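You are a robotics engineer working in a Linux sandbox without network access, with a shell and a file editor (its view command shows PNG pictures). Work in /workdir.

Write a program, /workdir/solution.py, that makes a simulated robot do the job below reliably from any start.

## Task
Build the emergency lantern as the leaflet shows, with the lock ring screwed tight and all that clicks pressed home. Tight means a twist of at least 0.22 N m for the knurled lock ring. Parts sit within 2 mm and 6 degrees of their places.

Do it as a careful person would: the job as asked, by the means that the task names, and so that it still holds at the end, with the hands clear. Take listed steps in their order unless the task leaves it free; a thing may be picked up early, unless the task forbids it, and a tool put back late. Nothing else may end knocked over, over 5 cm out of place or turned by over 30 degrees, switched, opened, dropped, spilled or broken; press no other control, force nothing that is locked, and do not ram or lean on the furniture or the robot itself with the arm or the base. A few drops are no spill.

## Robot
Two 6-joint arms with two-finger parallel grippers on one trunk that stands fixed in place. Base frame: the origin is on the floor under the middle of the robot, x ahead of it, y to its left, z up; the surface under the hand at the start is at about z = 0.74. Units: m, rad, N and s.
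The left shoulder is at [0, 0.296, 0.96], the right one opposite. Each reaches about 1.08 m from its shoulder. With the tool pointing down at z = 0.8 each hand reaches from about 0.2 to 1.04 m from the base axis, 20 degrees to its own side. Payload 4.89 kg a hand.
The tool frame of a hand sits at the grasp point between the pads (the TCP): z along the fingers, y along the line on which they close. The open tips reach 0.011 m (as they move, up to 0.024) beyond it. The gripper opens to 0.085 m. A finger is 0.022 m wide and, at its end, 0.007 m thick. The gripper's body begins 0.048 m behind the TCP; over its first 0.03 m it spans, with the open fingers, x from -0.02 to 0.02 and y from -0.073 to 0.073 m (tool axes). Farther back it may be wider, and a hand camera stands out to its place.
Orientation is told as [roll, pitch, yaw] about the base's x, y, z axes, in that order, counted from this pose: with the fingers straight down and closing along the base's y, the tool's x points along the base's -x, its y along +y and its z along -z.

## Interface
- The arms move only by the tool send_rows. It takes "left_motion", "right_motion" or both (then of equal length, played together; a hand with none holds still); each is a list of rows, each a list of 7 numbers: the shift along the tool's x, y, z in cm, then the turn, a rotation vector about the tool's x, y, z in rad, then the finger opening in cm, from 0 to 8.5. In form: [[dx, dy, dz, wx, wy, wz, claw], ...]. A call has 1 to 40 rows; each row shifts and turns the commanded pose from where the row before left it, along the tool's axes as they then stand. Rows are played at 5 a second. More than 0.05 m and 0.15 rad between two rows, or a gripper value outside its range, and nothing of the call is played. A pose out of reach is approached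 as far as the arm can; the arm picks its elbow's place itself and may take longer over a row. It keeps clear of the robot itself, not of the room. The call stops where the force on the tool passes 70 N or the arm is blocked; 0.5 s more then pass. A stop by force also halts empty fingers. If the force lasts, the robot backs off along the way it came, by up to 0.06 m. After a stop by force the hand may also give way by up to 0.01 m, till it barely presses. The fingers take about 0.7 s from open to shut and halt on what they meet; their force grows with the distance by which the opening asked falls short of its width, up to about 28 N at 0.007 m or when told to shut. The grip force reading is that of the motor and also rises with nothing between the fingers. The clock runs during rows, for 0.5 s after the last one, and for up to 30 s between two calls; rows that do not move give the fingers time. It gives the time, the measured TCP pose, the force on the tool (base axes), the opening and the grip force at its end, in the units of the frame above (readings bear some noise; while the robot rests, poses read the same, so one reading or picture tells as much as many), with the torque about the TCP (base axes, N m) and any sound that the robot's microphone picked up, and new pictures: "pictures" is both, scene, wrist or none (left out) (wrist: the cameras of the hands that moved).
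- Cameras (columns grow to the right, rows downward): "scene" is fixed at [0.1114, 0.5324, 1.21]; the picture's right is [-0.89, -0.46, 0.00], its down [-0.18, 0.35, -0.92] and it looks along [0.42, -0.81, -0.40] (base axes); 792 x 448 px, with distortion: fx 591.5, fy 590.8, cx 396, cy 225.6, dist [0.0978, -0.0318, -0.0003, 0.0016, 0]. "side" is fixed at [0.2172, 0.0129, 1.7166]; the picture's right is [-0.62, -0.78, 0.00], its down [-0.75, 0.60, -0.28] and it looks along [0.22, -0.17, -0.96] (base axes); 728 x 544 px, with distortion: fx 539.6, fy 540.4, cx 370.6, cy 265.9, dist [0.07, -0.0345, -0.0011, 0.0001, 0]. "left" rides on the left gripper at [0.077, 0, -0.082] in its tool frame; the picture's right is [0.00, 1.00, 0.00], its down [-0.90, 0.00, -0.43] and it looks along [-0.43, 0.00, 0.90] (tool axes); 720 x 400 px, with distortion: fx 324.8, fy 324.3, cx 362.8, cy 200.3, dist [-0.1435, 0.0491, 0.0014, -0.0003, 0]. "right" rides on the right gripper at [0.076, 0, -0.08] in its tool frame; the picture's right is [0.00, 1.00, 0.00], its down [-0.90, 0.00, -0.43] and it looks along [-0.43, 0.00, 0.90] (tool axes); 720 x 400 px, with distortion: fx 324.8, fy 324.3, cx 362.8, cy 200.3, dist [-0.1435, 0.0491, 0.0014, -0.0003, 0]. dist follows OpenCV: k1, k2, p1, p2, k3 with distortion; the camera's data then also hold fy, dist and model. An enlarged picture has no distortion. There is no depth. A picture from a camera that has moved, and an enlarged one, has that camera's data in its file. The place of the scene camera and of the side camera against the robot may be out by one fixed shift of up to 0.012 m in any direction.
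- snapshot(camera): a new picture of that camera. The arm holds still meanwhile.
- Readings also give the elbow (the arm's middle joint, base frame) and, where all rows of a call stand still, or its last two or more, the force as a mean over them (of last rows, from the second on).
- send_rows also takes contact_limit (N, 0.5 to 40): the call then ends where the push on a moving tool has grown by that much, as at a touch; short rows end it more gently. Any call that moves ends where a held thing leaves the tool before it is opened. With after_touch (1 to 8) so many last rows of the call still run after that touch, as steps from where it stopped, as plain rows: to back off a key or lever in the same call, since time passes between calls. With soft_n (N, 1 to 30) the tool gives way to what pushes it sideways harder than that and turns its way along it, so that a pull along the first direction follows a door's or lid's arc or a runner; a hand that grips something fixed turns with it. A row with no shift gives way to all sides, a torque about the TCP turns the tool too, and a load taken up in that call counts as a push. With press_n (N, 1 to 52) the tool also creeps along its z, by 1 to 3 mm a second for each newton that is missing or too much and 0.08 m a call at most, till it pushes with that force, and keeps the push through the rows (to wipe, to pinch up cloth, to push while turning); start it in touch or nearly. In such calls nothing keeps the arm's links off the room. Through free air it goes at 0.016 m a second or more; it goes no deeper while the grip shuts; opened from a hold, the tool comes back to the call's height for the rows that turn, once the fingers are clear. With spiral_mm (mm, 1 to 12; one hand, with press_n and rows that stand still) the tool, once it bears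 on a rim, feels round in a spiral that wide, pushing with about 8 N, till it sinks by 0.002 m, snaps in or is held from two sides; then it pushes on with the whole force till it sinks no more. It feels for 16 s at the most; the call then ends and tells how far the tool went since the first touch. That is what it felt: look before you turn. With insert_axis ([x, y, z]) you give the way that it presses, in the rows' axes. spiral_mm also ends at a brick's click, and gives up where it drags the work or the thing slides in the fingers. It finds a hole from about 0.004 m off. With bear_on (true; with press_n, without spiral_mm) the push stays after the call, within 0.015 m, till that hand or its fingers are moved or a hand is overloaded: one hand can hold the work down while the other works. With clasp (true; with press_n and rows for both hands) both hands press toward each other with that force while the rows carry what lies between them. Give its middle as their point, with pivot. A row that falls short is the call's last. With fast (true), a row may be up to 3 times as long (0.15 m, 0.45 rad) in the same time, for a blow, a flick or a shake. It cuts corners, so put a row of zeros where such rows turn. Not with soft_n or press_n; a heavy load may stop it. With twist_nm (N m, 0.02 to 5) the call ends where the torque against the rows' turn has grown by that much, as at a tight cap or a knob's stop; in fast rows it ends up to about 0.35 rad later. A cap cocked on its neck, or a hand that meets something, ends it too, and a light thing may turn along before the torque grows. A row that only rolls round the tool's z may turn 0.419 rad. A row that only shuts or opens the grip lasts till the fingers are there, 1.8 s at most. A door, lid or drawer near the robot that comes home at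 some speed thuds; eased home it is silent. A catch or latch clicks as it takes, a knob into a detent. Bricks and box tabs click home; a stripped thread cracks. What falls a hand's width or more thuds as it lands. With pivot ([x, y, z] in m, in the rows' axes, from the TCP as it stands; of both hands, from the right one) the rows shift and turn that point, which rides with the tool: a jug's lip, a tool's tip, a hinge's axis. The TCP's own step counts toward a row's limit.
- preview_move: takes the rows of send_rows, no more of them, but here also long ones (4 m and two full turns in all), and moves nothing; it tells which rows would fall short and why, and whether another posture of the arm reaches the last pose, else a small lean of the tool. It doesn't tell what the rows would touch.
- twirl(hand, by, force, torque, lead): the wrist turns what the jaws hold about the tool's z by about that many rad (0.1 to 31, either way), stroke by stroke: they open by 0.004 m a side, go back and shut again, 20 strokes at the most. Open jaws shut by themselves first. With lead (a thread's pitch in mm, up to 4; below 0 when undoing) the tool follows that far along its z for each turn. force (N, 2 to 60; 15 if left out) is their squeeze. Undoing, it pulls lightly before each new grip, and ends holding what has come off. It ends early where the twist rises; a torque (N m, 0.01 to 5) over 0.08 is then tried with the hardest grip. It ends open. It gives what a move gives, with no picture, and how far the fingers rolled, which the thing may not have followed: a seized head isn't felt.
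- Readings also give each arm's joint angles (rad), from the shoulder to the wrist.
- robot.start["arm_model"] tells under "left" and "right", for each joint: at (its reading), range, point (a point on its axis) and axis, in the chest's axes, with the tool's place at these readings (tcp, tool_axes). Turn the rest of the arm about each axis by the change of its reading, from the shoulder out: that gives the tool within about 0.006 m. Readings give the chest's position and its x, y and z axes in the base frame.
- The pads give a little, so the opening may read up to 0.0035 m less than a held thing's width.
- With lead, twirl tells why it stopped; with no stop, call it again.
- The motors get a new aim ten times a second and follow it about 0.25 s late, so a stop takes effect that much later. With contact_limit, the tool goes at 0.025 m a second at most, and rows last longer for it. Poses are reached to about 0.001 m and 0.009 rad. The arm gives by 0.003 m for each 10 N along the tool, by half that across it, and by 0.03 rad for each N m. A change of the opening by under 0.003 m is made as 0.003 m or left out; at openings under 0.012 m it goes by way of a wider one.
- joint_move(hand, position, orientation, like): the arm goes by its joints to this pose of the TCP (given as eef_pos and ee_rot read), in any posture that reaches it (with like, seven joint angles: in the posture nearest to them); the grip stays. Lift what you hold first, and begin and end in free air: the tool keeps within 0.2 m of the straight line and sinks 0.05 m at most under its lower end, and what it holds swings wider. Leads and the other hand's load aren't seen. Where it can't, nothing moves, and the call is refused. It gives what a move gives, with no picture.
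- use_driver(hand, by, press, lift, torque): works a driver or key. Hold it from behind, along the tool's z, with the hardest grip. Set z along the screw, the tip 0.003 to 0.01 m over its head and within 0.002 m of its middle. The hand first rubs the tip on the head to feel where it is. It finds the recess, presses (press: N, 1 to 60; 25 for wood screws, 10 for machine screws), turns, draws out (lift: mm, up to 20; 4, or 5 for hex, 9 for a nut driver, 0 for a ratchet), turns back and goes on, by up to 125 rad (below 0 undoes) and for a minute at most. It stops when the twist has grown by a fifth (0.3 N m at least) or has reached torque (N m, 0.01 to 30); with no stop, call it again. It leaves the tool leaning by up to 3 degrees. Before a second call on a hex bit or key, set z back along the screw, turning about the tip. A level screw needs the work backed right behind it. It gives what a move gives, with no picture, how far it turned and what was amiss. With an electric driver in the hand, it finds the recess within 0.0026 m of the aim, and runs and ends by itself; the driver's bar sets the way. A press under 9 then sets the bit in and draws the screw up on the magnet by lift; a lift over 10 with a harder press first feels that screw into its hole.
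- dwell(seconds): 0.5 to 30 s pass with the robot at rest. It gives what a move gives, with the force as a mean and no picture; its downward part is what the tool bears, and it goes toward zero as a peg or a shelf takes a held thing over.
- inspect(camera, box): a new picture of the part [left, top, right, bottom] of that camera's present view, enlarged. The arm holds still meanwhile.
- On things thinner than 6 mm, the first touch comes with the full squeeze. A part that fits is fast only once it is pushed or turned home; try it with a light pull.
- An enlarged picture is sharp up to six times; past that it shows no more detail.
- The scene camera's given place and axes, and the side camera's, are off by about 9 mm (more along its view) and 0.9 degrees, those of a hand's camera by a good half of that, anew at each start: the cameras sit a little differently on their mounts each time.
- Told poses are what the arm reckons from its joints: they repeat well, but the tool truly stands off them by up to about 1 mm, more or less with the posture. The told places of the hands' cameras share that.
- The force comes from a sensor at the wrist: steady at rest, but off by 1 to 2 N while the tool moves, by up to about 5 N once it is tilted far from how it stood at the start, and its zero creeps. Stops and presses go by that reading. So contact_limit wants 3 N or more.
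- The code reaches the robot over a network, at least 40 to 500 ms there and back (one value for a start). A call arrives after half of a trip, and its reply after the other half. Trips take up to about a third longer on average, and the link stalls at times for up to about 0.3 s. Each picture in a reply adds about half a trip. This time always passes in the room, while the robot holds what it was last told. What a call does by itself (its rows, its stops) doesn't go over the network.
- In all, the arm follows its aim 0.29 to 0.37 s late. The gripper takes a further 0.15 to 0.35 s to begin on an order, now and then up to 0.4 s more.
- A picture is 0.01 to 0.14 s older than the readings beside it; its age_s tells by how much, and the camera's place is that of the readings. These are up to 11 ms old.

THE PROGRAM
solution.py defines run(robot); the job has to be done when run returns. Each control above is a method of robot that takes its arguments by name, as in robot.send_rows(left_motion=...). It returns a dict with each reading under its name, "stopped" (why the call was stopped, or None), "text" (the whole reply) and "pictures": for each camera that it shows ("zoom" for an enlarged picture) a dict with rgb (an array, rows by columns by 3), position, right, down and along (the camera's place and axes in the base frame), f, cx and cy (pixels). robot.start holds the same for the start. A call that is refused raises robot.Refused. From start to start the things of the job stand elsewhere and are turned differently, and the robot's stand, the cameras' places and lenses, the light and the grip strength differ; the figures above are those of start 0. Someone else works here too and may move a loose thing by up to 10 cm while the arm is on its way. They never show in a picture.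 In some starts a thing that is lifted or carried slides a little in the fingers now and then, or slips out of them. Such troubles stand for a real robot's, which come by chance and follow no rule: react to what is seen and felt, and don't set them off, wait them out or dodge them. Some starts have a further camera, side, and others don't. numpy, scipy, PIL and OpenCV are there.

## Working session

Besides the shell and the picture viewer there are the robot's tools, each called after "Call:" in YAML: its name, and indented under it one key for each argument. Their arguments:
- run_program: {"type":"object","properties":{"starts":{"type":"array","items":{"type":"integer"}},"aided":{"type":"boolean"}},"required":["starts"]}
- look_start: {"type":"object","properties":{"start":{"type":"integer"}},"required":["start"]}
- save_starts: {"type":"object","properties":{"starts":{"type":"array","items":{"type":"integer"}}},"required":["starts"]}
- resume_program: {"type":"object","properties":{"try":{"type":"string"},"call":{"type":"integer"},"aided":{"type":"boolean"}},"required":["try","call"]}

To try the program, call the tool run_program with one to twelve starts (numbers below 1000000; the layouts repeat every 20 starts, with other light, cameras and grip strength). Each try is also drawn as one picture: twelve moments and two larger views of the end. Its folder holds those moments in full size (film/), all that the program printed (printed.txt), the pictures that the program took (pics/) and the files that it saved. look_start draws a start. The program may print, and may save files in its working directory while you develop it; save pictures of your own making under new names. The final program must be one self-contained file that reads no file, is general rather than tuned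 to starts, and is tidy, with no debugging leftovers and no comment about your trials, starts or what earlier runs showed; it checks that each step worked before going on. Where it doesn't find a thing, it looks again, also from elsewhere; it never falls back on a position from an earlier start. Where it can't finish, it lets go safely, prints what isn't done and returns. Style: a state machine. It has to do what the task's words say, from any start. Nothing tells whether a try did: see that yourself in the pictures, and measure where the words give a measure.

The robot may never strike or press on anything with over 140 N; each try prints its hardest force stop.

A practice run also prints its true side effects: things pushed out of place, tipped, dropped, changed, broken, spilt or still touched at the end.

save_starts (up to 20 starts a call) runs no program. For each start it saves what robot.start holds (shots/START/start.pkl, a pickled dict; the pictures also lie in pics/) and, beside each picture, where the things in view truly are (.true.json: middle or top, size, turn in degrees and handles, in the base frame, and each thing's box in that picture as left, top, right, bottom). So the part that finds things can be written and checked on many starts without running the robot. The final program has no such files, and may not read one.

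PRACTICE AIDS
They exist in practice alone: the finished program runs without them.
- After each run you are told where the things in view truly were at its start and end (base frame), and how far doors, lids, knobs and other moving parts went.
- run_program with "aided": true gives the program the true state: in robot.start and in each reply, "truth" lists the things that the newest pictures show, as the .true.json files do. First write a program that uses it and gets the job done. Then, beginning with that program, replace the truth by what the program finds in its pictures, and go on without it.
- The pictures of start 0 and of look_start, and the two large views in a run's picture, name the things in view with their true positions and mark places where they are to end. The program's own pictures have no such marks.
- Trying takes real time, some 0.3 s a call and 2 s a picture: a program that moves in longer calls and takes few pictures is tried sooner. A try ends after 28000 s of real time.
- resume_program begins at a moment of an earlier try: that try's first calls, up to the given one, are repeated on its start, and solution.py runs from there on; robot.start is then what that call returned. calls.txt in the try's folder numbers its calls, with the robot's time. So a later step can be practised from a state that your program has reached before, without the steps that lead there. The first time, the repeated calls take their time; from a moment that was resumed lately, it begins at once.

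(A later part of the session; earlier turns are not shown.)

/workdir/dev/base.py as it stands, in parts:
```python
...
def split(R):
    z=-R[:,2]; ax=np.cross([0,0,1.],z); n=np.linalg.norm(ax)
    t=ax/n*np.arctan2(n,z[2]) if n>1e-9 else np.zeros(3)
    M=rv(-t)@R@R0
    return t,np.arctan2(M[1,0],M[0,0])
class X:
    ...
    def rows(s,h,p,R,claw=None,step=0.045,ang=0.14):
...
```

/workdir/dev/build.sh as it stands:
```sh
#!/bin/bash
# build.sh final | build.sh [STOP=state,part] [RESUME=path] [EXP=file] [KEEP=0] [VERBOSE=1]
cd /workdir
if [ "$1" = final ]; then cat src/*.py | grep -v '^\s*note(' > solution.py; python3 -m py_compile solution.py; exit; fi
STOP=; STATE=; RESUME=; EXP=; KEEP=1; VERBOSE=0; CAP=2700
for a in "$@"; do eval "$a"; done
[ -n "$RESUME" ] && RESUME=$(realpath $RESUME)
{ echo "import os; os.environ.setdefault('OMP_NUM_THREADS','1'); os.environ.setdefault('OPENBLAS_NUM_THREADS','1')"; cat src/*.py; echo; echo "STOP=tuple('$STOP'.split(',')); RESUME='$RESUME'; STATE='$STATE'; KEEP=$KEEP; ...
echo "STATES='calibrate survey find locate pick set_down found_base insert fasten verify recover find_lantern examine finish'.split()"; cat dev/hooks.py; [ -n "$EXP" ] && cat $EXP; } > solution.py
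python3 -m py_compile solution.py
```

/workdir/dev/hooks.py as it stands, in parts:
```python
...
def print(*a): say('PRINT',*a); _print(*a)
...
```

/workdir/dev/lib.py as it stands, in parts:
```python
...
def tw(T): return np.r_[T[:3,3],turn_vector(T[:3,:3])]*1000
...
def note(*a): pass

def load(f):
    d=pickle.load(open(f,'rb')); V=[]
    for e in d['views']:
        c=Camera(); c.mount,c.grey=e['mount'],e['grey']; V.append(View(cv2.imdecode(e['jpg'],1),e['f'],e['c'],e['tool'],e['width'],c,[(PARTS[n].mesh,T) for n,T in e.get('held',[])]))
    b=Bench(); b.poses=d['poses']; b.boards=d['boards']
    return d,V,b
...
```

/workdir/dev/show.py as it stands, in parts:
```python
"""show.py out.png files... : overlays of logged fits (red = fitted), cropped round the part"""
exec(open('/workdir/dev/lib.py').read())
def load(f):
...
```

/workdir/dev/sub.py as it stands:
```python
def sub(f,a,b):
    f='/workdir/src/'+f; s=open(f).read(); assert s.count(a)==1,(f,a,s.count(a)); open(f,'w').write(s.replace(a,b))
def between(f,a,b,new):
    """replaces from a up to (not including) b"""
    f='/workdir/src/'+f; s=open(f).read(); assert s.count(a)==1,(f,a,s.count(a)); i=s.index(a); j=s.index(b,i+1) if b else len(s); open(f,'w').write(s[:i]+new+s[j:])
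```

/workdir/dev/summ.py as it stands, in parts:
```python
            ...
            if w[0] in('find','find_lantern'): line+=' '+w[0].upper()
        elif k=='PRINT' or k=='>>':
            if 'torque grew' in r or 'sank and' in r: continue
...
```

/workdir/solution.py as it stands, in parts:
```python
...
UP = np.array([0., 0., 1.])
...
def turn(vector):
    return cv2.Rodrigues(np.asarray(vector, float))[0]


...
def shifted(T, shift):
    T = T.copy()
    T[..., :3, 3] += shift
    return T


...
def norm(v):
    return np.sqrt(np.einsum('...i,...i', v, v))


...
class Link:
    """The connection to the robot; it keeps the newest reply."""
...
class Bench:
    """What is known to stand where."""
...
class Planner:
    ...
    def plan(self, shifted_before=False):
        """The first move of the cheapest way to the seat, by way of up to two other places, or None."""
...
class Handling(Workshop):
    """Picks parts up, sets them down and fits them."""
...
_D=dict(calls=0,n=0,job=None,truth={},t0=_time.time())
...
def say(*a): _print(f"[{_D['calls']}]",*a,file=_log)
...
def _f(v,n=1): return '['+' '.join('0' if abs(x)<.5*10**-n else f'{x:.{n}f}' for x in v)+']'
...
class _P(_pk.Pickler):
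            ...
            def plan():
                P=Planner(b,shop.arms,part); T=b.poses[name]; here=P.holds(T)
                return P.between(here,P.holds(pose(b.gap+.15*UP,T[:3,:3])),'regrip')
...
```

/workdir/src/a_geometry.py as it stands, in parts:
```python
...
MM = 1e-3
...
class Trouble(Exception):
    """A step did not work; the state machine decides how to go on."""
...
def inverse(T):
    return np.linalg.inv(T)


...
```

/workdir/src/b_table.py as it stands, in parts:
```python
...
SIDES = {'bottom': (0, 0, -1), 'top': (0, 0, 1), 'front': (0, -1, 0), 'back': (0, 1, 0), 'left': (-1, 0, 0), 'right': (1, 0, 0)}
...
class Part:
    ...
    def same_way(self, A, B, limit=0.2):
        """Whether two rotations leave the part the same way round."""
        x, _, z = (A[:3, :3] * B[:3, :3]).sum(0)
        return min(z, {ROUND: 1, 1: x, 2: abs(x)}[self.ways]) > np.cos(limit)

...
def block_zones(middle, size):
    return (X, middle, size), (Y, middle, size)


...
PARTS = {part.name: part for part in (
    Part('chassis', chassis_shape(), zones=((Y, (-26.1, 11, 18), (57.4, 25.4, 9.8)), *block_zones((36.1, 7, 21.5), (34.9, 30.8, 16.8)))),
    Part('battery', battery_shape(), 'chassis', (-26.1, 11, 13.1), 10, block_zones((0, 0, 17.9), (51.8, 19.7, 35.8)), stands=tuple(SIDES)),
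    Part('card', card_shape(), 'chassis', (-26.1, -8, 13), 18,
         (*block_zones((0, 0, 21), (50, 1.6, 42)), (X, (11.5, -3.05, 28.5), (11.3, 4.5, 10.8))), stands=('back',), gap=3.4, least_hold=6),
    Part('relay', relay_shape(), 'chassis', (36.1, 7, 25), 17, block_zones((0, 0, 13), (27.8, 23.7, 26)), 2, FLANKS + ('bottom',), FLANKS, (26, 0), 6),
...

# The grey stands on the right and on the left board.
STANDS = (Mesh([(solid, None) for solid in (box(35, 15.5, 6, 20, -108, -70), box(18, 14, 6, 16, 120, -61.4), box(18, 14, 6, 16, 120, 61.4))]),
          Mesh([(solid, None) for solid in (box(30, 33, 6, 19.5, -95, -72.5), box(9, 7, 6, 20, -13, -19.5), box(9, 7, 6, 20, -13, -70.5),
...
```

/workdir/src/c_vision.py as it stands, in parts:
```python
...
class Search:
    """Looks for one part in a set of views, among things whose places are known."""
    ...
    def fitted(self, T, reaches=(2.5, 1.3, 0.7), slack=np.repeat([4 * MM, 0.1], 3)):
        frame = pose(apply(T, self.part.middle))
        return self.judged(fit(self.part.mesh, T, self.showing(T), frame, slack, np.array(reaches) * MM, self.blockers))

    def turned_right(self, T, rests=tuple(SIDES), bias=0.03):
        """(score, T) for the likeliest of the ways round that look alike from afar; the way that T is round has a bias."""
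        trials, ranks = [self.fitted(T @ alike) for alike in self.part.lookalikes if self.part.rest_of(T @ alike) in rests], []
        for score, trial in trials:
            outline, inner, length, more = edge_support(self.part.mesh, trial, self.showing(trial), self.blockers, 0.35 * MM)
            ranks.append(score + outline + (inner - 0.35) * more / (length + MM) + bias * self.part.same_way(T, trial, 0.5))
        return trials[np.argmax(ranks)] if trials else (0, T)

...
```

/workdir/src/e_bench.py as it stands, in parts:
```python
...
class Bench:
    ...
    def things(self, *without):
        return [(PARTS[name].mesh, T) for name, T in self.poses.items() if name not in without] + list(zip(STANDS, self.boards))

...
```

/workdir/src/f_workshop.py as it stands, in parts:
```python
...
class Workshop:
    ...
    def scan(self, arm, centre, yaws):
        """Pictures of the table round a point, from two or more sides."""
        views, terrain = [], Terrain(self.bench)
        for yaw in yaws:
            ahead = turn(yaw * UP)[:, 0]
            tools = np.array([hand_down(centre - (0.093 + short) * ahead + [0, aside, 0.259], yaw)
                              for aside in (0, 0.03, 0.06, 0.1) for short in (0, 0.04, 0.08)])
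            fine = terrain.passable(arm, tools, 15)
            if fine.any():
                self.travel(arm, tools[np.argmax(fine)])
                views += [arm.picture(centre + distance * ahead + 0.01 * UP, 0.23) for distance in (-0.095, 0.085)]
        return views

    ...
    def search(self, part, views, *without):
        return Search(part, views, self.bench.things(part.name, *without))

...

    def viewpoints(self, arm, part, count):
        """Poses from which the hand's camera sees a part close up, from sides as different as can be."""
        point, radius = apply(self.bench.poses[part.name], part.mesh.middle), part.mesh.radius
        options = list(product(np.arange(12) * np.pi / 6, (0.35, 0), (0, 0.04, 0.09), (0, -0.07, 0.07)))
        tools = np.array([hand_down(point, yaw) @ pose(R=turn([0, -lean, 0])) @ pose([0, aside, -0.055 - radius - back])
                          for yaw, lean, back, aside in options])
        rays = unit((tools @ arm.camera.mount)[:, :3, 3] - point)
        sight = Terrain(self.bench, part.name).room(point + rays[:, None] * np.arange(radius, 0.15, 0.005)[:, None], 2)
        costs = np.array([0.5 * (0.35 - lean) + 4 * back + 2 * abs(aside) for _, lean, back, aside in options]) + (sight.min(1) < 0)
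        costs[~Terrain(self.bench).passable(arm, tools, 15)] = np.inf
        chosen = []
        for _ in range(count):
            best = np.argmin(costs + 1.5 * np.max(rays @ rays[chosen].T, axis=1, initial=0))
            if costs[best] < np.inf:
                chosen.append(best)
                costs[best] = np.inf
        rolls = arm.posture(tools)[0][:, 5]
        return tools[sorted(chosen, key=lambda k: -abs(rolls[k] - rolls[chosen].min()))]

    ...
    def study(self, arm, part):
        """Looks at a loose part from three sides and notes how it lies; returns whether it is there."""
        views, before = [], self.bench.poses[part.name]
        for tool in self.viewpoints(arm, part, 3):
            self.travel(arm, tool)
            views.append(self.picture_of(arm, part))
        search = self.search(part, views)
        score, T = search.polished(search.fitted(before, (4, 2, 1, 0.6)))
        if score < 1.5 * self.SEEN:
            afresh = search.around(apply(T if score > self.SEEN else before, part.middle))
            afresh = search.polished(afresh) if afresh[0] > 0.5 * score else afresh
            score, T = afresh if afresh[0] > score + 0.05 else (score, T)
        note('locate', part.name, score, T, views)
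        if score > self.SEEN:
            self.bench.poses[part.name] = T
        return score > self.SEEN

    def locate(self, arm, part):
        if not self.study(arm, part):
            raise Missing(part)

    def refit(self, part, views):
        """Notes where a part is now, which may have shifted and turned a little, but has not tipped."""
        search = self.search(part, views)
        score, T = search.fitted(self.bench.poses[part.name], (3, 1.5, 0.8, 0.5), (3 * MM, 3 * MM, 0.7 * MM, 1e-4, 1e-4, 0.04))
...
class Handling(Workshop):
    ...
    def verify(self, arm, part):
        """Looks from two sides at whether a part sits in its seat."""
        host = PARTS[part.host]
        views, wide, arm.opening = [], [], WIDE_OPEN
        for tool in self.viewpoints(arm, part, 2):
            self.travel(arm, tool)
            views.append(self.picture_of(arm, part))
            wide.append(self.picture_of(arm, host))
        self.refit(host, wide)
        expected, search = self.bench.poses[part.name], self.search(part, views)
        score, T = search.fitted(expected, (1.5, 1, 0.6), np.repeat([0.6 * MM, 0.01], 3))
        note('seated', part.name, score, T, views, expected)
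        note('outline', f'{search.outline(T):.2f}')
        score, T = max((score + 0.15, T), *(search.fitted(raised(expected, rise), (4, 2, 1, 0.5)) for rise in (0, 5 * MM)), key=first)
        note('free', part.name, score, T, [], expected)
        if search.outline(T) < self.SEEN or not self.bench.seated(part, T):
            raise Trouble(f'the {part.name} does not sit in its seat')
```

```bash
cd /workdir; cat > /tmp/e6.py <<'EOF'
exec(open('/workdir/dev/sub.py').read())
sub('b_table.py',"(*block_zones((0, 0, 21), (50, 1.6, 42)), (X, (11.5","((Y, (0, 0, 21), (50, 1.6, 42)), (X, (11.5")
sub('b_table.py',"\n# The grey stands","TWINS = {'rocker': 'jack', 'jack': 'rocker'}\n\n# The grey stands")
F='f_workshop.py'
between(F,"        note('locate', part.name, score, T, views)","    def locate(self",'''        note('locate', part.name, score, T, views)
        twin = TWINS.get(part.name)
        if score > self.SEEN and twin and twin not in bench.built:
            rival, T_twin = self.search(PARTS[twin], views, part.name).turned_right(T)
            if rival > score + 0.02:
                bench.poses[part.name], bench.poses[twin] = bench.poses.get(twin, T), T_twin
                return False
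        if score > self.SEEN:
            bench.poses[part.name] = T
        return score > self.SEEN

''')
sub(F,"        views, before = [], self.bench.poses[part.name]\n","        bench, views, before = self.bench, [], self.bench.poses[part.name]\n")
sub(F,"""    def viewpoints(self, arm, part, count):
        \"\"\"Poses from which the hand's camera sees a part close up, from sides as different as can be.\"\"\"""","""    def viewpoints(self, arm, part, count, face=np.zeros(3)):
        \"\"\"Poses from which the hand's camera sees a part close up, from sides as different as can be; the first one shows its face.\"\"\"""")
sub(F,"np.max(rays @ rays[chosen].T, axis=1, initial=0))","np.max(rays @ rays[chosen].T, axis=1, initial=0) - (not chosen) * rays @ face)")
between(F,"        for tool in self.viewpoints(arm, part, 2):","            self.travel",'''        face = self.bench.poses[part.name][:3, :3] @ SIDES['front'] * (part.ways == 1 and not part.press)
        for tool in self.viewpoints(arm, part, 2, face):
''')
sub(F,"""            raise Trouble(f'the {part.name} does not sit in its seat')
""","""            raise Trouble(f'the {part.name} does not sit in its seat')
        if not part.loose and not part.same_way(search.turned_right(T, bias=0.15)[1], T, 0.5):
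            raise Trouble(f'the {part.name} looks to be the wrong way round')
""")
EOF
python3 /tmp/e6.py; python3 /tmp/t11.py 100 101 102 103 | cut -c1-150; cat > /tmp/t52.py <<'EOF'
exec(open('/workdir/dev/lib.py').read())
for f in sorted(glob.glob('/workdir/runs/02[36]_start*/v*_seated_*.pkl')):
    d,V,b=load(f); P=PARTS[d['name']]
    if P.loose: continue
    S=Search(P,V,b.things(P.name)); E=d['before']; sc,T=S.fitted(E,(1.5,1,.6),np.repeat([.6*MM,.01],3))
    s2,T2=S.turned_right(T,bias=.15)
    if not P.same_way(T2,T,.5): print(f,f'{sc:.2f} {s2:.2f}',tw(inverse(T)@T2).round())
EOF
timeout 400 python3 /tmp/t52.py
```

```text
{'chassis': 1394, 'battery': 9912, 'card': 1604, 'relay': 5760, 'shell': 3204, 'rocker': 5840, 'jack': 6896, 'deck': 3782, 'diode': 780, 'reflector': 
100 chas:l 0.7 w25 g7 t1/0; batt:l 0.2 w20 g7 t11/0; card:l 1.5 w2 g3 t15/15; rela:l 3.3 w28 g7 t59/30; shel:l 0.1 w58 g7 t0/0; rock:r 0.6 w7 g7 t1/0;
101 chas:l 0.7 w25 g7 t0/0; batt:l 0.2 w20 g7 t0/0; card:l 1.5 w2 g3 t15/15; rela:r 2.8 w28 g7 t51/45; shel:r 0.1 w58 g7 t1/0; rock:l 0.6 w7 g7 t1/0; 
102 chas:r 0.7 w25 g7 t2/0; batt:r 0.2 w20 g7 t1/0; card:r 1.8 w2 g3 t17/15; rela:l 2.5 w28 g7 t43/45; shel:r 0.1 w58 g7 t0/0; rock:l 0.6 w7 g7 t3/0; 
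103 chas:l 0.7 w25 g7 t1/0; batt:l 0.1 w20 g7 t2/0; card:l 1.5 w2 g3 t15/15; rela:r* 5.8 w28 g7 t3/15; shel:l 0.1 w58 g7 t1/0; rock:r 0.6 w7 g7 t0/0; 
/workdir/runs/026_start31/v0392_seated_jack.pkl 0.47 0.56 [    0.     0.    34.     4. -3134.    30.]
```

```bash
cd /workdir; cat > dev/exp_chaos.py <<'EOF'

# ---- practice only: the whole job, with parts let fall on the way and seats missed by a millimetre
_S=int(_os.getcwd().split('start')[-1]); _R=np.random.default_rng(_S)
_DROPS=[x.split() for x in ('card shell knob','chassis relay dome','battery deck fuse','card rocker handle','shell diode ring','card jack reflector','relay deck handle','chassis card ring','battery rocker fuse','jack dome knob')][_S%10]
_c2=Link.call
def _c3(self,control,**k):
    job=_D['job']; arm=job and job.shop.holder; key=arm and f'{arm.name}_motion'
    if control=='send_rows' and arm and arm.part.name in _DROPS and len(k.get(key,()))>=8 and len(k)==1 and np.abs(np.array(k[key])[:,:3]).max()>2.2:
        _DROPS.remove(arm.part.name); rows=[list(r) for r in k[key]]; i=int(_R.integers(0,len(rows)-4))
        for r in rows[i:i+3]: r[6]=min(8.5,100*arm.width+.7)
        say('CHAOS drop',arm.part.name,i,len(rows))
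        _c2(self,control,**{key:rows[:i+4]}); _c2(self,control,**{key:[[0]*7]*2})
        self.reply['stopped']='the held thing left the tool'; return self.reply
    return _c2(self,control,**k)
Link.call=_c3
_ins=Handling.insert; _seat=Bench.seat
def _ins2(self,plan,way):
    off=turn(_R.uniform(0,6.3)*UP)[:,0]*_R.uniform(.8,1.3)*MM*(_R.random()<.3)
    if norm(off): say('CHAOS offset',_f(off*1000))
    Bench.seat=lambda s,p:shifted(_seat(s,p),off*(plan.arm.part is not None))
    try: _ins(self,plan,way)
    finally: Bench.seat=_seat
Handling.insert=_ins2
EOF
sed -i "s/elif k=='PRINT' or k=='>>':/elif k in('PRINT','>>','CHAOS'):/" dev/summ.py
dev/build.sh EXP=dev/exp_chaos.py CAP=4500; python3 -m pyflakes solution.py 2>/dev/null | head; rm -rf /tmp/src_run028; cp -r src /tmp/src_run028; df -h /workdir | tail -1; du -sh runs
```

```text
/dev/vda        252G  5.9G   76G   8% /
4.3G	runs
```

```bash
cd /workdir; cat > dev/names.py <<'EOF'
import ast,builtins,symtable,sys,re
src=open('/workdir/solution.py').read(); top=symtable.symtable(src,'s','exec'); defined={s.get_name() for s in top.get_symbols() if s.is_assigned() or s.is_imported() or s.is_namespace()}|set(dir(builtins))
def walk(t):
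    for s in t.get_symbols():
        if s.is_global() and s.is_referenced() and s.get_name() not in defined: print('undefined',s.get_name(),'in',t.get_name())
    for c in t.get_children(): walk(c)
walk(top)
tree=ast.parse(src)
for n in ast.walk(tree):
    if isinstance(n,(ast.FunctionDef,ast.ClassDef)) and len(re.findall(r'\b'+n.name+r'\b',src))<2 and not n.name.startswith('__'): print('unused',n.name)
for n in defined-set(dir(builtins)):
    if len(re.findall(r'\b'+n+r'\b',src))<2: print('unused',n)
EOF
python3 dev/names.py; sed -n '/    def areas/,/    def find_lantern/p;/    def study/,/    def refit/p' src/f_workshop.py | head -100
```

```text
undefined experiment in run
unused persistent_id
unused reducer_override
unused persistent_load
unused _io
    def areas(self, part):
        """Yields (views, low corner, high corner): round the place where a part was last seen, then all over the bench."""
        bench = self.bench
        last = bench.poses[part.name][:3, 3] * [1, 1, 0] + TABLE * UP if part.name in bench.poses else bench.gap
        others = [bench.gap + [x, y, 0] for x, y in ((0, 0), (0, -0.22), (0, 0.22), (-0.2, -0.17), (-0.2, 0.17))]
        for centre, reach in ((last, 0.14), *((centre, 0.21) for centre in sorted(others, key=lambda centre: norm(centre - last)))):
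            arm = self.holder or self.nearest(centre)
            yield self.scan(arm, centre, np.array([-0.7, 0.2, 1.2]) * arm.side), centre[:2] - reach, centre[:2] + reach

    def sightings(self, part, views, low, high):
        """The likeliest (score, T) of a loose part in an area: lying as usual, lying any other way, or lying on the lantern."""
        bench, search, found = self.bench, self.search(part, views), [(0, None)]
        tops = [bench.poses[name][2, 3] + height for name, height in (('chassis', 0.016), ('deck', 0.012)) if name in bench.built]
        tries = [(low, high, part.rests), (low, high, tuple(side for side in SIDES if side not in part.rests))]
        tries += [(*(bench.poses['chassis'][:2, 3] + [[-0.07], [0.07]]), tuple(SIDES), top) for top in tops[-1:]]
        for where in tries:
            if found[0][0] < 1.5 * self.SEEN:
                found = sorted(found + search.within(*where), key=first, reverse=True)
        note('find', part.name, *found[0], views)
        kept = []
        for score, T in found:
            if score > 0.3 * self.SEEN and all(norm(apply(T - other, part.middle)) > 0.6 * part.mesh.radius for _, other in kept):
                kept.append((score, T))
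        return kept

    def review(self, views, *without):
        """Notes the loose parts that the views show a little off their places; takes out and returns those that are gone."""
        poses, gone = self.bench.poses, {}
        for part in [PARTS[name] for name in poses if name not in (*self.bench.built, *without)]:
            search, before = self.search(part, views, *without), poses[part.name]
            if edge_support(part.mesh, before, search.showing(before), search.blockers)[2] > 6 * part.mesh.radius:
                score, T = max(search.fitted(before), search.fitted(before, (6, 4, 2, 1)), key=first)
                if score < 0.6 * self.SEEN:
                    gone[part] = poses.pop(part.name)
                elif score > search.judged(before)[0] + 0.15:
                    poses[part.name] = T
        return gone

    def find(self, part):
        """Looks for a loose part, and for any others that turn out to have been knocked or moved."""
        poses, tried = self.bench.poses, []
        for views, low, high in self.areas(part):
            gone = self.review(views, part.name)
            poses.pop(part.name, None)
            found = self.sightings(part, views, low, high)
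            for other, before in gone.items():
                sightings = self.sightings(other, views, before[:2, 3] - 0.1, before[:2, 3] + 0.1)
                poses[other.name] = next((T for score, T in sightings if score > 0.75 * self.SEEN), before)
            for T in [T for _, T in found if all(norm(apply(T - other, part.middle)) > 0.01 for other in tried)][:2]:
                poses[part.name] = T
                tried.append(T)
                if self.study(self.nearest(T[:3, 3]), part):
                    return
                del poses[part.name]
        raise Trouble(f'the {part.name} is nowhere to be seen')

    def find_lantern(self):
    def study(self, arm, part):
        """Looks at a loose part from three sides and notes how it lies; returns whether it is there."""
        bench, views, before = self.bench, [], self.bench.poses[part.name]
        for tool in self.viewpoints(arm, part, 3):
            self.travel(arm, tool)
            views.append(self.picture_of(arm, part))
        search = self.search(part, views)
        score, T = search.polished(search.fitted(before, (4, 2, 1, 0.6)))
        if score < 1.5 * self.SEEN:
            afresh = search.around(apply(T if score > self.SEEN else before, part.middle))
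            afresh = search.polished(afresh) if afresh[0] > 0.5 * score else afresh
            score, T = afresh if afresh[0] > score + 0.05 else (score, T)
        note('locate', part.name, score, T, views)
        twin = TWINS.get(part.name)
        if score > self.SEEN and twin and twin not in bench.built:
            rival, T_twin = self.search(PARTS[twin], views, part.name).turned_right(T)
            if rival > score + 0.02:
                bench.poses[part.name], bench.poses[twin] = bench.poses.get(twin, T), T_twin
                return False
        if score > self.SEEN:
            bench.poses[part.name] = T
        return score > self.SEEN

    def locate(self, arm, part):
        if not self.study(arm, part):
            raise Missing(part)

    def refit(self, part, views):
```

Call:
run_program:
  starts: [60,61,62,63,64,65,66,67,68,69]
  aided: true

```text
start 60: the program ran to its end; ended at 2403 s after 977 calls; force stops 0; side effects: none; picture: runs/028_start60/film.png
truly, at the start (base frame, m): lantern chassis middle [0.57, -0.201, 0.755], turned -88.0 degrees; blue battery block middle [0.595, 0.147, 0.763], turned -125.0 degrees; red driver card middle [0.513, -0.017, 0.767], turned -93.0 degrees; rocker switch panel middle [0.421, 0.076, 0.762], turned 109.0 degrees; charging jack panel middle [0.552, -0.002, 0.762], turned 76.0 degrees; finned diode block middle [0.387, -0.311, 0.759], turned 83.0 degrees; lamp reflector middle [0.459, -0.339, 0.755], turned 170.0 degrees; white diffuser dome middle [0.416, -0.402, 0.773], turned 16.0 degrees; lantern relay middle [0.42, -0.076, 0.758], turned 83.0 degrees; slotted lantern shell middle [0.628, 0.07, 0.775], turned 178.0 degrees; lantern deck middle [0.56, -0.407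, 0.762], turned -90.0 degrees; knurled lock ring middle [0.505, -0.533, 0.751], turned 135.0 degrees; orange dimmer knob middle [0.398, -0.54, 0.747], turned 25.0 degrees; yellow lantern fuse middle [0.584, -0.515, 0.75], turned -76.0 degrees; lantern handle middle [0.625, -0.407, 0.794], turned -90.0 degrees; lantern body parts board middle [0.528, 0.028, 0.75], turned -93.0 degrees
truly, at the end (base frame, m): lantern chassis middle [0.447, -0.18, 0.755], turned 2.0 degrees; blue battery block middle [0.42, -0.17, 0.771], turned 2.0 degrees; red driver card middle [0.421, -0.191, 0.774], turned 2.0 degrees; rocker switch panel middle [0.418, -0.208, 0.79], turned 2.0 degrees; charging jack panel middle [0.478, -0.205, 0.79], turned 2.0 degrees; finned diode block middle [0.447, -0.179, 0.827], turned 101.0 degrees; lamp reflector middle [0.447, -0.179, 0.841], turned -172.0 degrees; white diffuser dome middle [0.446, -0.179, 0.848], turned 55.0 degrees; lantern relay middle [0.482, -0.172, 0.773], turned 2.0 degrees; slotted lantern shell middle [0.447, -0.18, 0.777], turned 2.0 degrees; lantern deck middle [0.447, -0.18, 0.817], turned 2.0 degrees; knurled lock ring middle [0.447, -0.18, 0.821], turned -128.0 degrees; orange dimmer knob middle [0.489, -0.178, 0.824], turned -96.0 degrees; yellow lantern fuse middle [0.404, -0.181, 0.832], turned -178.0 degrees; lantern handle middle [0.447, -0.18, 0.863], turned 2.0 degrees; lantern lamp parts board middle [0.506, -0.407, 0.75], turned -90.0 degrees
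insert: the card is not where it was
insert: the shell is not where it was
pick: the fingers did not close on the fuse
pick: the fingers did not close on the fuse
insert: the knob is not where it was
The lantern is built.

start 61: the program ran to its end; ended at 1744 s after 753 calls; force stops 0; side effects: none; picture: runs/028_start61/film.png
truly, at the start (base frame, m): lantern chassis middle [0.609, -0.173, 0.755], turned 168.0 degrees; blue battery block middle [0.689, 0.165, 0.764], turned -122.0 degrees; red driver card middle [0.59, 0.031, 0.767], turned -94.0 degrees; rocker switch panel middle [0.56, 0.098, 0.762], turned -135.0 degrees; charging jack panel middle [0.577, 0.152, 0.762], turned -79.0 degrees; finned diode block middle [0.481, -0.293, 0.759], turned -135.0 degrees; lamp reflector middle [0.553, -0.287, 0.755], turned 41.0 degrees; white diffuser dome middle [0.57, -0.349, 0.773], turned -90.0 degrees; lantern relay middle [0.459, 0.027, 0.756], turned -28.0 degrees; slotted lantern shell middle [0.695, 0.047, 0.775], turned 140.0 degrees; lantern deck middle [0.66, -0.357, 0.762], turned -90.0 degrees; knurled lock ring middle [0.623, -0.479, 0.751], turned 70.0 degrees; orange dimmer knob middle [0.554, -0.408, 0.753], turned 179.0 degrees; yellow lantern fuse middle [0.547, -0.518, 0.744], turned 130.0 degrees; lantern handle middle [0.725, -0.357, 0.794], turned -90.0 degrees; lantern body parts board middle [0.606, 0.076, 0.75], turned -94.0 degrees
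truly, at the end (base frame, m): lantern chassis middle [0.536, -0.131, 0.755], turned 0.0 degrees; blue battery block middle [0.51, -0.12, 0.771], turned 0.0 degrees; red driver card middle [0.51, -0.142, 0.774], turned 0.0 degrees; rocker switch panel middle [0.506, -0.158, 0.79], turned 0.0 degrees; charging jack panel middle [0.566, -0.157, 0.79], turned 0.0 degrees; finned diode block middle [0.536, -0.131, 0.827], turned -114.0 degrees; lamp reflector middle [0.537, -0.131, 0.841], turned 104.0 degrees; white diffuser dome middle [0.536, -0.131, 0.848], turned -70.0 degrees; lantern relay middle [0.572, -0.124, 0.773], turned 0.0 degrees; slotted lantern shell middle [0.536, -0.131, 0.777], turned 0.0 degrees; lantern deck middle [0.536, -0.131, 0.817], turned 0.0 degrees; knurled lock ring middle [0.536, -0.131, 0.821], turned 155.0 degrees; orange dimmer knob middle [0.578, -0.131, 0.824], turned 169.0 degrees; yellow lantern fuse middle [0.493, -0.131, 0.832], turned -180.0 degrees; lantern handle middle [0.536, -0.131, 0.863], turned 0.0 degrees
set_down: the chassis is not where it was
insert: the dome is not where it was
pick: the ring is not where it was
The lantern is built.

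start 62: the program ran to its end; ended at 1975 s after 797 calls; force stops 0; side effects: none; picture: runs/028_start62/film.png
truly, at the start (base frame, m): lantern chassis middle [0.719, -0.234, 0.755], turned -35.0 degrees; blue battery block middle [0.628, 0.044, 0.764], turned 162.0 degrees; red driver card middle [0.649, -0.061, 0.767], turned -90.0 degrees; rocker switch panel middle [0.568, 0.049, 0.762], turned -90.0 degrees; charging jack panel middle [0.609, -0.01, 0.762], turned 65.0 degrees; finned diode block middle [0.529, -0.353, 0.759], turned -147.0 degrees; lamp reflector middle [0.784, -0.34, 0.754], turned 122.0 degrees; white diffuser dome middle [0.739, -0.571, 0.773], turned -12.0 degrees; lantern relay middle [0.528, -0.014, 0.758], turned 109.0 degrees; slotted lantern shell middle [0.742, -0.048, 0.775], turned -13.0 degrees; lantern deck middle [0.71, -0.457, 0.762], turned -90.0 degrees; knurled lock ring middle [0.638, -0.408, 0.752], turned 0.0 degrees; orange dimmer knob middle [0.647, -0.497, 0.753], turned -58.0 degrees; yellow lantern fuse middle [0.563, -0.581, 0.749], turned -90.0 degrees; lantern handle middle [0.775, -0.457, 0.794], turned -90.0 degrees; lantern body parts board middle [0.662, -0.016, 0.75], turned -90.0 degrees
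truly, at the end (base frame, m): lantern chassis middle [0.588, -0.227, 0.755], turned 0.0 degrees; blue battery block middle [0.562, -0.216, 0.771], turned 1.0 degrees; red driver card middle [0.562, -0.238, 0.774], turned 0.0 degrees; rocker switch panel middle [0.558, -0.254, 0.79], turned 0.0 degrees; charging jack panel middle [0.618, -0.253, 0.79], turned 0.0 degrees; finned diode block middle [0.588, -0.227, 0.827], turned -145.0 degrees; lamp reflector middle [0.588, -0.228, 0.841], turned 84.0 degrees; white diffuser dome middle [0.588, -0.227, 0.848], turned -62.0 degrees; lantern relay middle [0.624, -0.22, 0.773], turned -180.0 degrees; slotted lantern shell middle [0.588, -0.227, 0.777], turned 0.0 degrees; lantern deck middle [0.588, -0.227, 0.817], turned 0.0 degrees; knurled lock ring middle [0.588, -0.227, 0.821], turned 6.0 degrees; orange dimmer knob middle [0.63, -0.227, 0.824], turned -44.0 degrees; yellow lantern fuse middle [0.545, -0.227, 0.832], turned 0.0 degrees; lantern handle middle [0.588, -0.227, 0.863], turned 0.0 degrees
insert: the battery is not where it was
insert: the deck is not where it was
insert: the fuse is not where it was
The lantern is built.

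start 63: the program ran to its end; ended at 2306 s after 893 calls; force stops 0; side effects: none; picture: runs/028_start63/film.png
truly, at the start (base frame, m): lantern chassis middle [0.546, -0.246, 0.755], turned -95.0 degrees; blue battery block middle [0.445, -0.02, 0.764], turned -96.0 degrees; red driver card middle [0.492, -0.068, 0.767], turned -90.0 degrees; rocker switch panel middle [0.434, 0.078, 0.762], turned 108.0 degrees; charging jack panel middle [0.547, -0.057, 0.762], turned 170.0 degrees; finned diode block middle [0.363, -0.38, 0.757], turned -90.0 degrees; lamp reflector middle [0.47, -0.377, 0.755], turned -90.0 degrees; white diffuser dome middle [0.483, -0.447, 0.773], turned -176.0 degrees; lantern relay middle [0.367, -0.142, 0.757], turned -70.0 degrees; slotted lantern shell middle [0.617, -0.08, 0.775], turned -83.0 degrees; lantern deck middle [0.56, -0.457, 0.762], turned -90.0 degrees; knurled lock ring middle [0.516, -0.595, 0.75], turned 169.0 degrees; orange dimmer knob middle [0.44, -0.52, 0.753], turned 85.0 degrees; yellow lantern fuse middle [0.427, -0.449, 0.75], turned -158.0 degrees; lantern handle middle [0.625, -0.457, 0.794], turned -90.0 degrees; lantern body parts board middle [0.505, -0.023, 0.75], turned -90.0 degrees
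truly, at the end (base frame, m): lantern chassis middle [0.434, -0.23, 0.755], turned -1.0 degrees; blue battery block middle [0.408, -0.219, 0.771], turned -1.0 degrees; red driver card middle [0.408, -0.241, 0.774], turned -1.0 degrees; rocker switch panel middle [0.403, -0.256, 0.79], turned -1.0 degrees; charging jack panel middle [0.463, -0.257, 0.79], turned -1.0 degrees; finned diode block middle [0.434, -0.231, 0.827], turned -81.0 degrees; lamp reflector middle [0.434, -0.231, 0.841], turned -45.0 degrees; white diffuser dome middle [0.434, -0.231, 0.848], turned -147.0 degrees; lantern relay middle [0.47, -0.224, 0.773], turned -1.0 degrees; slotted lantern shell middle [0.434, -0.23, 0.777], turned -1.0 degrees; lantern deck middle [0.434, -0.23, 0.817], turned -1.0 degrees; knurled lock ring middle [0.434, -0.23, 0.821], turned -114.0 degrees; orange dimmer knob middle [0.476, -0.231, 0.824], turned 86.0 degrees; yellow lantern fuse middle [0.391, -0.23, 0.832], turned 179.0 degrees; lantern handle middle [0.434, -0.23, 0.863], turned -1.0 degrees; lantern lamp parts board middle [0.505, -0.457, 0.75], turned -90.0 degrees
insert: the card is not where it was
insert: the rocker is not where it was
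insert: the handle is not where it was
The lantern is built.

start 64: the program ran to its end; ended at 1308 s after 535 calls; force stops 0; side effects: none; picture: runs/028_start64/film.png
truly, at the start (base frame, m): lantern chassis middle [0.654, -0.235, 0.755], turned 13.0 degrees; blue battery block middle [0.698, 0.087, 0.764], turned 146.0 degrees; red driver card middle [0.59, -0.061, 0.767], turned -91.0 degrees; rocker switch panel middle [0.509, 0.05, 0.762], turned -91.0 degrees; charging jack panel middle [0.635, 0.09, 0.762], turned -113.0 degrees; finned diode block middle [0.459, -0.533, 0.756], turned 13.0 degrees; lamp reflector middle [0.57, -0.377, 0.755], turned -90.0 degrees; white diffuser dome middle [0.511, -0.454, 0.773], turned 15.0 degrees; lantern relay middle [0.478, -0.133, 0.758], turned -4.0 degrees; slotted lantern shell middle [0.696, -0.064, 0.775], turned 32.0 degrees; lantern deck middle [0.66, -0.457, 0.762], turned -90.0 degrees; knurled lock ring middle [0.584, -0.56, 0.752], turned -95.0 degrees; orange dimmer knob middle [0.723, -0.567, 0.753], turned 105.0 degrees; yellow lantern fuse middle [0.489, -0.581, 0.746], turned -74.0 degrees; lantern handle middle [0.725, -0.457, 0.794], turned -90.0 degrees; lantern body parts board middle [0.603, -0.016, 0.75], turned -91.0 degrees
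truly, at the end (base frame, m): lantern chassis middle [0.534, -0.225, 0.755], turned 0.0 degrees; blue battery block middle [0.509, -0.214, 0.771], turned 0.0 degrees; red driver card middle [0.508, -0.236, 0.774], turned 0.0 degrees; rocker switch panel middle [0.505, -0.252, 0.79], turned 0.0 degrees; charging jack panel middle [0.564, -0.251, 0.79], turned 0.0 degrees; finned diode block middle [0.675, -0.107, 0.763], turned 44.0 degrees; lamp reflector middle [0.57, -0.377, 0.755], turned -90.0 degrees; white diffuser dome middle [0.511, -0.454, 0.773], turned 15.0 degrees; lantern relay middle [0.57, -0.218, 0.773], turned 0.0 degrees; slotted lantern shell middle [0.534, -0.225, 0.777], turned 0.0 degrees; lantern deck middle [0.534, -0.225, 0.817], turned 0.0 degrees; knurled lock ring middle [0.584, -0.56, 0.752], turned -95.0 degrees; orange dimmer knob middle [0.723, -0.567, 0.753], turned 105.0 degrees; yellow lantern fuse middle [0.489, -0.581, 0.746], turned -74.0 degrees; lantern handle middle [0.725, -0.457, 0.794], turned -90.0 degrees
insert: the shell is not where it was
insert: the diode is not where it was
set_down: stopped in row 3 (right hand): the arm was blocked (forearm on something outside); the commanded pose is now the measured one
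set_down: stopped in row 3 (right hand): the arm was blocked (forearm on something outside); the commanded pose is now the measured one
set_down: stopped in row 3 (right hand): the arm was blocked (forearm on something outside); the commanded pose is now the measured one
set_down: stopped in row 3 (right hand): the arm was blocked (forearm on something outside); the commanded pose is now the measured one
set_down: stopped in row 3 (right hand): the arm was blocked (forearm on something outside); the commanded pose is now the measured one
set_down: stopped in row 3 (right hand): the arm was blocked (forearm on something outside); the commanded pose is now the measured one
Not fitted: diode, reflector, dome, ring, fuse, knob, handle

start 65: the program ran to its end; ended at 2109 s after 861 calls; force stops 0; side effects: none; picture: runs/028_start65/film.png
truly, at the start (base frame, m): lantern chassis middle [0.498, -0.139, 0.755], turned -45.0 degrees; blue battery block middle [0.495, 0.132, 0.764], turned -90.0 degrees; red driver card middle [0.492, 0.032, 0.767], turned -90.0 degrees; rocker switch panel middle [0.411, 0.142, 0.762], turned -90.0 degrees; charging jack panel middle [0.422, 0.039, 0.762], turned 31.0 degrees; finned diode block middle [0.382, -0.237, 0.757], turned -5.0 degrees; lamp reflector middle [0.44, -0.275, 0.755], turned 101.0 degrees; white diffuser dome middle [0.597, -0.48, 0.772], turned -65.0 degrees; lantern relay middle [0.612, -0.046, 0.757], turned -25.0 degrees; slotted lantern shell middle [0.605, 0.078, 0.775], turned -7.0 degrees; lantern deck middle [0.56, -0.357, 0.762], turned -90.0 degrees; knurled lock ring middle [0.466, -0.384, 0.752], turned -69.0 degrees; orange dimmer knob middle [0.397, -0.357, 0.753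], turned -90.0 degrees; yellow lantern fuse middle [0.527, -0.478, 0.746], turned -86.0 degrees; lantern handle middle [0.625, -0.357, 0.794], turned -90.0 degrees; lantern lamp parts board middle [0.505, -0.357, 0.75], turned -90.0 degrees
truly, at the end (base frame, m): lantern chassis middle [0.434, -0.13, 0.755], turned -1.0 degrees; blue battery block middle [0.408, -0.119, 0.771], turned -1.0 degrees; red driver card middle [0.408, -0.141, 0.774], turned -1.0 degrees; rocker switch panel middle [0.403, -0.157, 0.79], turned -1.0 degrees; charging jack panel middle [0.463, -0.157, 0.79], turned -1.0 degrees; finned diode block middle [0.434, -0.13, 0.827], turned -41.0 degrees; lamp reflector middle [0.433, -0.13, 0.841], turned 105.0 degrees; white diffuser dome middle [0.434, -0.13, 0.848], turned 25.0 degrees; lantern relay middle [0.47, -0.124, 0.773], turned -1.0 degrees; slotted lantern shell middle [0.434, -0.13, 0.777], turned -1.0 degrees; lantern deck middle [0.434, -0.13, 0.817], turned -1.0 degrees; knurled lock ring middle [0.434, -0.13, 0.821], turned -109.0 degrees; orange dimmer knob middle [0.476, -0.131, 0.824], turned -80.0 degrees; yellow lantern fuse middle [0.391, -0.129, 0.832], turned 179.0 degrees; lantern handle middle [0.434, -0.13, 0.863], turned -1.0 degrees; lantern lamp parts board middle [0.505, -0.357, 0.75], turned -90.0 degrees
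pick: the chassis is not where it was
locate: the battery is not where it was
insert: the card is not where it was
insert: the jack is not where it was
insert: the reflector is not where it was
The lantern is built.

start 66: the program ran to its end; ended at 2462 s after 1001 calls; force stops 0; side effects: none; picture: runs/028_start66/film.png
truly, at the start (base frame, m): lantern chassis middle [0.738, -0.155, 0.755], turned -23.0 degrees; blue battery block middle [0.695, 0.132, 0.764], turned -90.0 degrees; red driver card middle [0.692, 0.032, 0.767], turned -90.0 degrees; rocker switch panel middle [0.644, 0.164, 0.762], turned 115.0 degrees; charging jack panel middle [0.611, 0.072, 0.762], turned -90.0 degrees; finned diode block middle [0.561, -0.254, 0.756], turned -28.0 degrees; lamp reflector middle [0.812, -0.248, 0.755], turned 77.0 degrees; white diffuser dome middle [0.67, -0.349, 0.773], turned -90.0 degrees; lantern relay middle [0.696, 0.207, 0.754], turned -7.0 degrees; slotted lantern shell middle [0.785, 0.124, 0.775], turned -76.0 degrees; lantern deck middle [0.76, -0.357, 0.762], turned -90.0 degrees; knurled lock ring middle [0.739, -0.494, 0.75], turned -176.0 degrees; orange dimmer knob middle [0.627, -0.481, 0.747], turned 55.0 degrees; yellow lantern fuse middle [0.683, -0.443, 0.75], turned -145.0 degrees; lantern handle middle [0.825, -0.357, 0.794], turned -90.0 degrees; lantern body parts board middle [0.705, 0.077, 0.75], turned -90.0 degrees
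truly, at the end (base frame, m): lantern chassis middle [0.634, -0.129, 0.755], turned 0.0 degrees; blue battery block middle [0.609, -0.119, 0.771], turned 0.0 degrees; red driver card middle [0.608, -0.14, 0.774], turned 0.0 degrees; rocker switch panel middle [0.604, -0.157, 0.79], turned 0.0 degrees; charging jack panel middle [0.665, -0.156, 0.79], turned 0.0 degrees; finned diode block middle [0.561, -0.254, 0.756], turned -28.0 degrees; lamp reflector middle [0.812, -0.248, 0.755], turned 77.0 degrees; white diffuser dome middle [0.67, -0.349, 0.773], turned -90.0 degrees; lantern relay middle [0.67, -0.123, 0.773], turned 0.0 degrees; slotted lantern shell middle [0.634, -0.129, 0.777], turned 0.0 degrees; lantern deck middle [0.649, -0.14, 0.821], turned -13.0 degrees; knurled lock ring middle [0.739, -0.494, 0.75], turned -176.0 degrees; orange dimmer knob middle [0.627, -0.481, 0.747], turned 55.0 degrees; yellow lantern fuse middle [0.683, -0.443, 0.75], turned -148.0 degrees; lantern handle middle [0.825, -0.357, 0.794], turned -90.0 degrees
pick: the card is not where it was
insert: the relay is not where it was
insert: the deck is not where it was
find: the deck is nowhere to be seen
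find: the deck is nowhere to be seen
find: the deck is nowhere to be seen
find: the deck is nowhere to be seen
find: the deck is nowhere to be seen
find: the deck is nowhere to be seen
find: the deck is nowhere to be seen
find: the deck is nowhere to be seen
find: the deck is nowhere to be seen
Not fitted: deck, diode, reflector, dome, ring, fuse, knob, handle

start 67: the program ran to its end; ended at 1679 s after 769 calls; force stops 0; side effects: none; picture: runs/028_start67/film.png
truly, at the start (base frame, m): lantern chassis middle [0.761, -0.149, 0.755], turned -160.0 degrees; blue battery block middle [0.632, 0.038, 0.764], turned -173.0 degrees; red driver card middle [0.69, 0.033, 0.767], turned -90.0 degrees; rocker switch panel middle [0.606, 0.186, 0.762], turned -27.0 degrees; charging jack panel middle [0.707, 0.188, 0.762], turned -171.0 degrees; finned diode block middle [0.558, -0.292, 0.756], turned -12.0 degrees; lamp reflector middle [0.65, -0.248, 0.755], turned -110.0 degrees; white diffuser dome middle [0.653, -0.332, 0.773], turned 146.0 degrees; lantern relay middle [0.591, -0.024, 0.758], turned 26.0 degrees; slotted lantern shell middle [0.851, 0.119, 0.773], turned -94.0 degrees; lantern deck middle [0.76, -0.357, 0.762], turned -90.0 degrees; knurled lock ring middle [0.608, -0.478, 0.751], turned 34.0 degrees; orange dimmer knob middle [0.597, -0.357, 0.753], turned -90.0 degrees; yellow lantern fuse middle [0.73, -0.451, 0.75], turned 52.0 degrees; lantern handle middle [0.825, -0.357, 0.794], turned -90.0 degrees; lantern body parts board middle [0.703, 0.078, 0.75], turned -90.0 degrees
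truly, at the end (base frame, m): lantern chassis middle [0.633, -0.129, 0.755], turned 0.0 degrees; blue battery block middle [0.607, -0.117, 0.771], turned 0.0 degrees; red driver card middle [0.607, -0.139, 0.774], turned 0.0 degrees; rocker switch panel middle [0.603, -0.155, 0.79], turned 0.0 degrees; charging jack panel middle [0.663, -0.154, 0.79], turned 0.0 degrees; finned diode block middle [0.633, -0.128, 0.827], turned 8.0 degrees; lamp reflector middle [0.633, -0.128, 0.841], turned -128.0 degrees; white diffuser dome middle [0.633, -0.128, 0.848], turned 172.0 degrees; lantern relay middle [0.669, -0.121, 0.773], turned 0.0 degrees; slotted lantern shell middle [0.633, -0.129, 0.777], turned 0.0 degrees; lantern deck middle [0.633, -0.129, 0.817], turned 0.0 degrees; knurled lock ring middle [0.633, -0.129, 0.821], turned 119.0 degrees; orange dimmer knob middle [0.675, -0.128, 0.824], turned -73.0 degrees; yellow lantern fuse middle [0.59, -0.129, 0.832], turned -180.0 degrees; lantern handle middle [0.633, -0.129, 0.863], turned 0.0 degrees
set_down: the chassis is not where it was
pick: the chassis is not where it was
insert: the card is not where it was
insert: the ring is not where it was
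The lantern is built.

start 68: the program ran to its end; ended at 2009 s after 824 calls; force stops 0; side effects: none; picture: runs/028_start68/film.png
truly, at the start (base frame, m): lantern chassis middle [0.666, -0.144, 0.755], turned -85.0 degrees; blue battery block middle [0.648, 0.16, 0.764], turned 71.0 degrees; red driver card middle [0.642, 0.032, 0.767], turned -90.0 degrees; rocker switch panel middle [0.594, 0.126, 0.762], turned 15.0 degrees; charging jack panel middle [0.695, 0.18, 0.762], turned 56.0 degrees; finned diode block middle [0.531, -0.296, 0.759], turned -169.0 degrees; lamp reflector middle [0.62, -0.277, 0.755], turned -90.0 degrees; white diffuser dome middle [0.644, -0.338, 0.773], turned -89.0 degrees; lantern relay middle [0.512, -0.032, 0.756], turned -127.0 degrees; slotted lantern shell middle [0.729, 0.043, 0.775], turned 113.0 degrees; lantern deck middle [0.71, -0.357, 0.762], turned -90.0 degrees; knurled lock ring middle [0.641, -0.492, 0.75], turned -162.0 degrees; orange dimmer knob middle [0.609, -0.396, 0.753], turned 8.0 degrees; yellow lantern fuse middle [0.733, -0.463, 0.75], turned -67.0 degrees; lantern handle middle [0.775, -0.357, 0.794], turned -90.0 degrees; lantern lamp parts board middle [0.655, -0.357, 0.75], turned -90.0 degrees
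truly, at the end (base frame, m): lantern chassis middle [0.585, -0.131, 0.755], turned 0.0 degrees; blue battery block middle [0.56, -0.12, 0.771], turned 0.0 degrees; red driver card middle [0.559, -0.141, 0.774], turned 0.0 degrees; rocker switch panel middle [0.555, -0.157, 0.79], turned 0.0 degrees; charging jack panel middle [0.616, -0.157, 0.79], turned 0.0 degrees; finned diode block middle [0.586, -0.13, 0.827], turned -154.0 degrees; lamp reflector middle [0.585, -0.13, 0.841], turned -36.0 degrees; white diffuser dome middle [0.585, -0.13, 0.848], turned -65.0 degrees; lantern relay middle [0.621, -0.123, 0.773], turned 180.0 degrees; slotted lantern shell middle [0.586, -0.13, 0.777], turned 0.0 degrees; lantern deck middle [0.586, -0.13, 0.817], turned 0.0 degrees; knurled lock ring middle [0.586, -0.13, 0.821], turned -69.0 degrees; orange dimmer knob middle [0.628, -0.13, 0.824], turned 1.0 degrees; yellow lantern fuse middle [0.543, -0.13, 0.832], turned 180.0 degrees; lantern handle middle [0.586, -0.13, 0.863], turned 0.0 degrees
insert: the battery is not where it was
insert: the rocker is not where it was
set_down: the fuse is not where it was
The lantern is built.

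start 69: the program crashed; ended at 2821 s after 856 calls; force stops 0; side effects: shirt is still touched; picture: runs/028_start69/film.png
truly, at the start (base frame, m): lantern chassis middle [0.66, -0.1, 0.755], turned -11.0 degrees; blue battery block middle [0.552, 0.197, 0.764], turned 164.0 degrees; red driver card middle [0.592, 0.056, 0.767], turned -84.0 degrees; rocker switch panel middle [0.547, 0.122, 0.762], turned -107.0 degrees; charging jack panel middle [0.508, 0.087, 0.762], turned -84.0 degrees; finned diode block middle [0.467, -0.246, 0.756], turned -99.0 degrees; lamp reflector middle [0.477, -0.462, 0.755], turned 90.0 degrees; white diffuser dome middle [0.571, -0.348, 0.773], turned -94.0 degrees; lantern relay middle [0.47, 0.027, 0.758], turned -24.0 degrees; slotted lantern shell middle [0.736, 0.033, 0.774], turned -82.0 degrees; lantern deck middle [0.66, -0.362, 0.762], turned -94.0 degrees; knurled lock ring middle [0.645, -0.473, 0.752], turned -9.0 degrees; orange dimmer knob middle [0.525, -0.3, 0.753], turned 50.0 degrees; yellow lantern fuse middle [0.593, -0.303, 0.75], turned -64.0 degrees; lantern handle middle [0.725, -0.367, 0.794], turned -94.0 degrees; lantern body parts board middle [0.6, 0.102, 0.75], turned -84.0 degrees
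truly, at the end (base frame, m): lantern chassis middle [0.532, -0.119, 0.755], turned 0.0 degrees; blue battery block middle [0.505, -0.108, 0.771], turned 0.0 degrees; red driver card middle [0.506, -0.129, 0.774], turned 0.0 degrees; rocker switch panel middle [0.542, -0.11, 0.769], turned -177.0 degrees; charging jack panel middle [0.508, 0.087, 0.762], turned -84.0 degrees; finned diode block middle [0.467, -0.246, 0.756], turned -99.0 degrees; lamp reflector middle [0.477, -0.462, 0.755], turned 90.0 degrees; white diffuser dome middle [0.571, -0.348, 0.773], turned -94.0 degrees; lantern relay middle [0.568, -0.112, 0.773], turned 0.0 degrees; slotted lantern shell middle [0.532, -0.119, 0.777], turned 0.0 degrees; lantern deck middle [0.66, -0.362, 0.762], turned -94.0 degrees; knurled lock ring middle [0.645, -0.473, 0.752], turned -9.0 degrees; orange dimmer knob middle [0.525, -0.3, 0.753], turned 50.0 degrees; yellow lantern fuse middle [0.593, -0.303, 0.75], turned -64.0 degrees; lantern handle middle [0.725, -0.367, 0.794], turned -94.0 degrees; blue workshop t-shirt middle [0.777, 0.357, 0.783], its own corners (two of the hem, then the upper outer ends) [[0.872, 0.366, 0.744], [0.768, 0.339, 0.742], [0.857, 0.488, 0.752], [0.847, 0.298, 0.741]], the middle of its top edge [0.667, 0.39, 0.744], 12% lying open
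insert: the rocker is not where it was
find: the rocker is nowhere to be seen
find: the rocker is nowhere to be seen
find: the rocker is nowhere to be seen
find: the rocker is nowhere to be seen
find: the rocker is nowhere to be seen
find: the rocker is nowhere to be seen
find: the rocker is nowhere to be seen
dev cap
```

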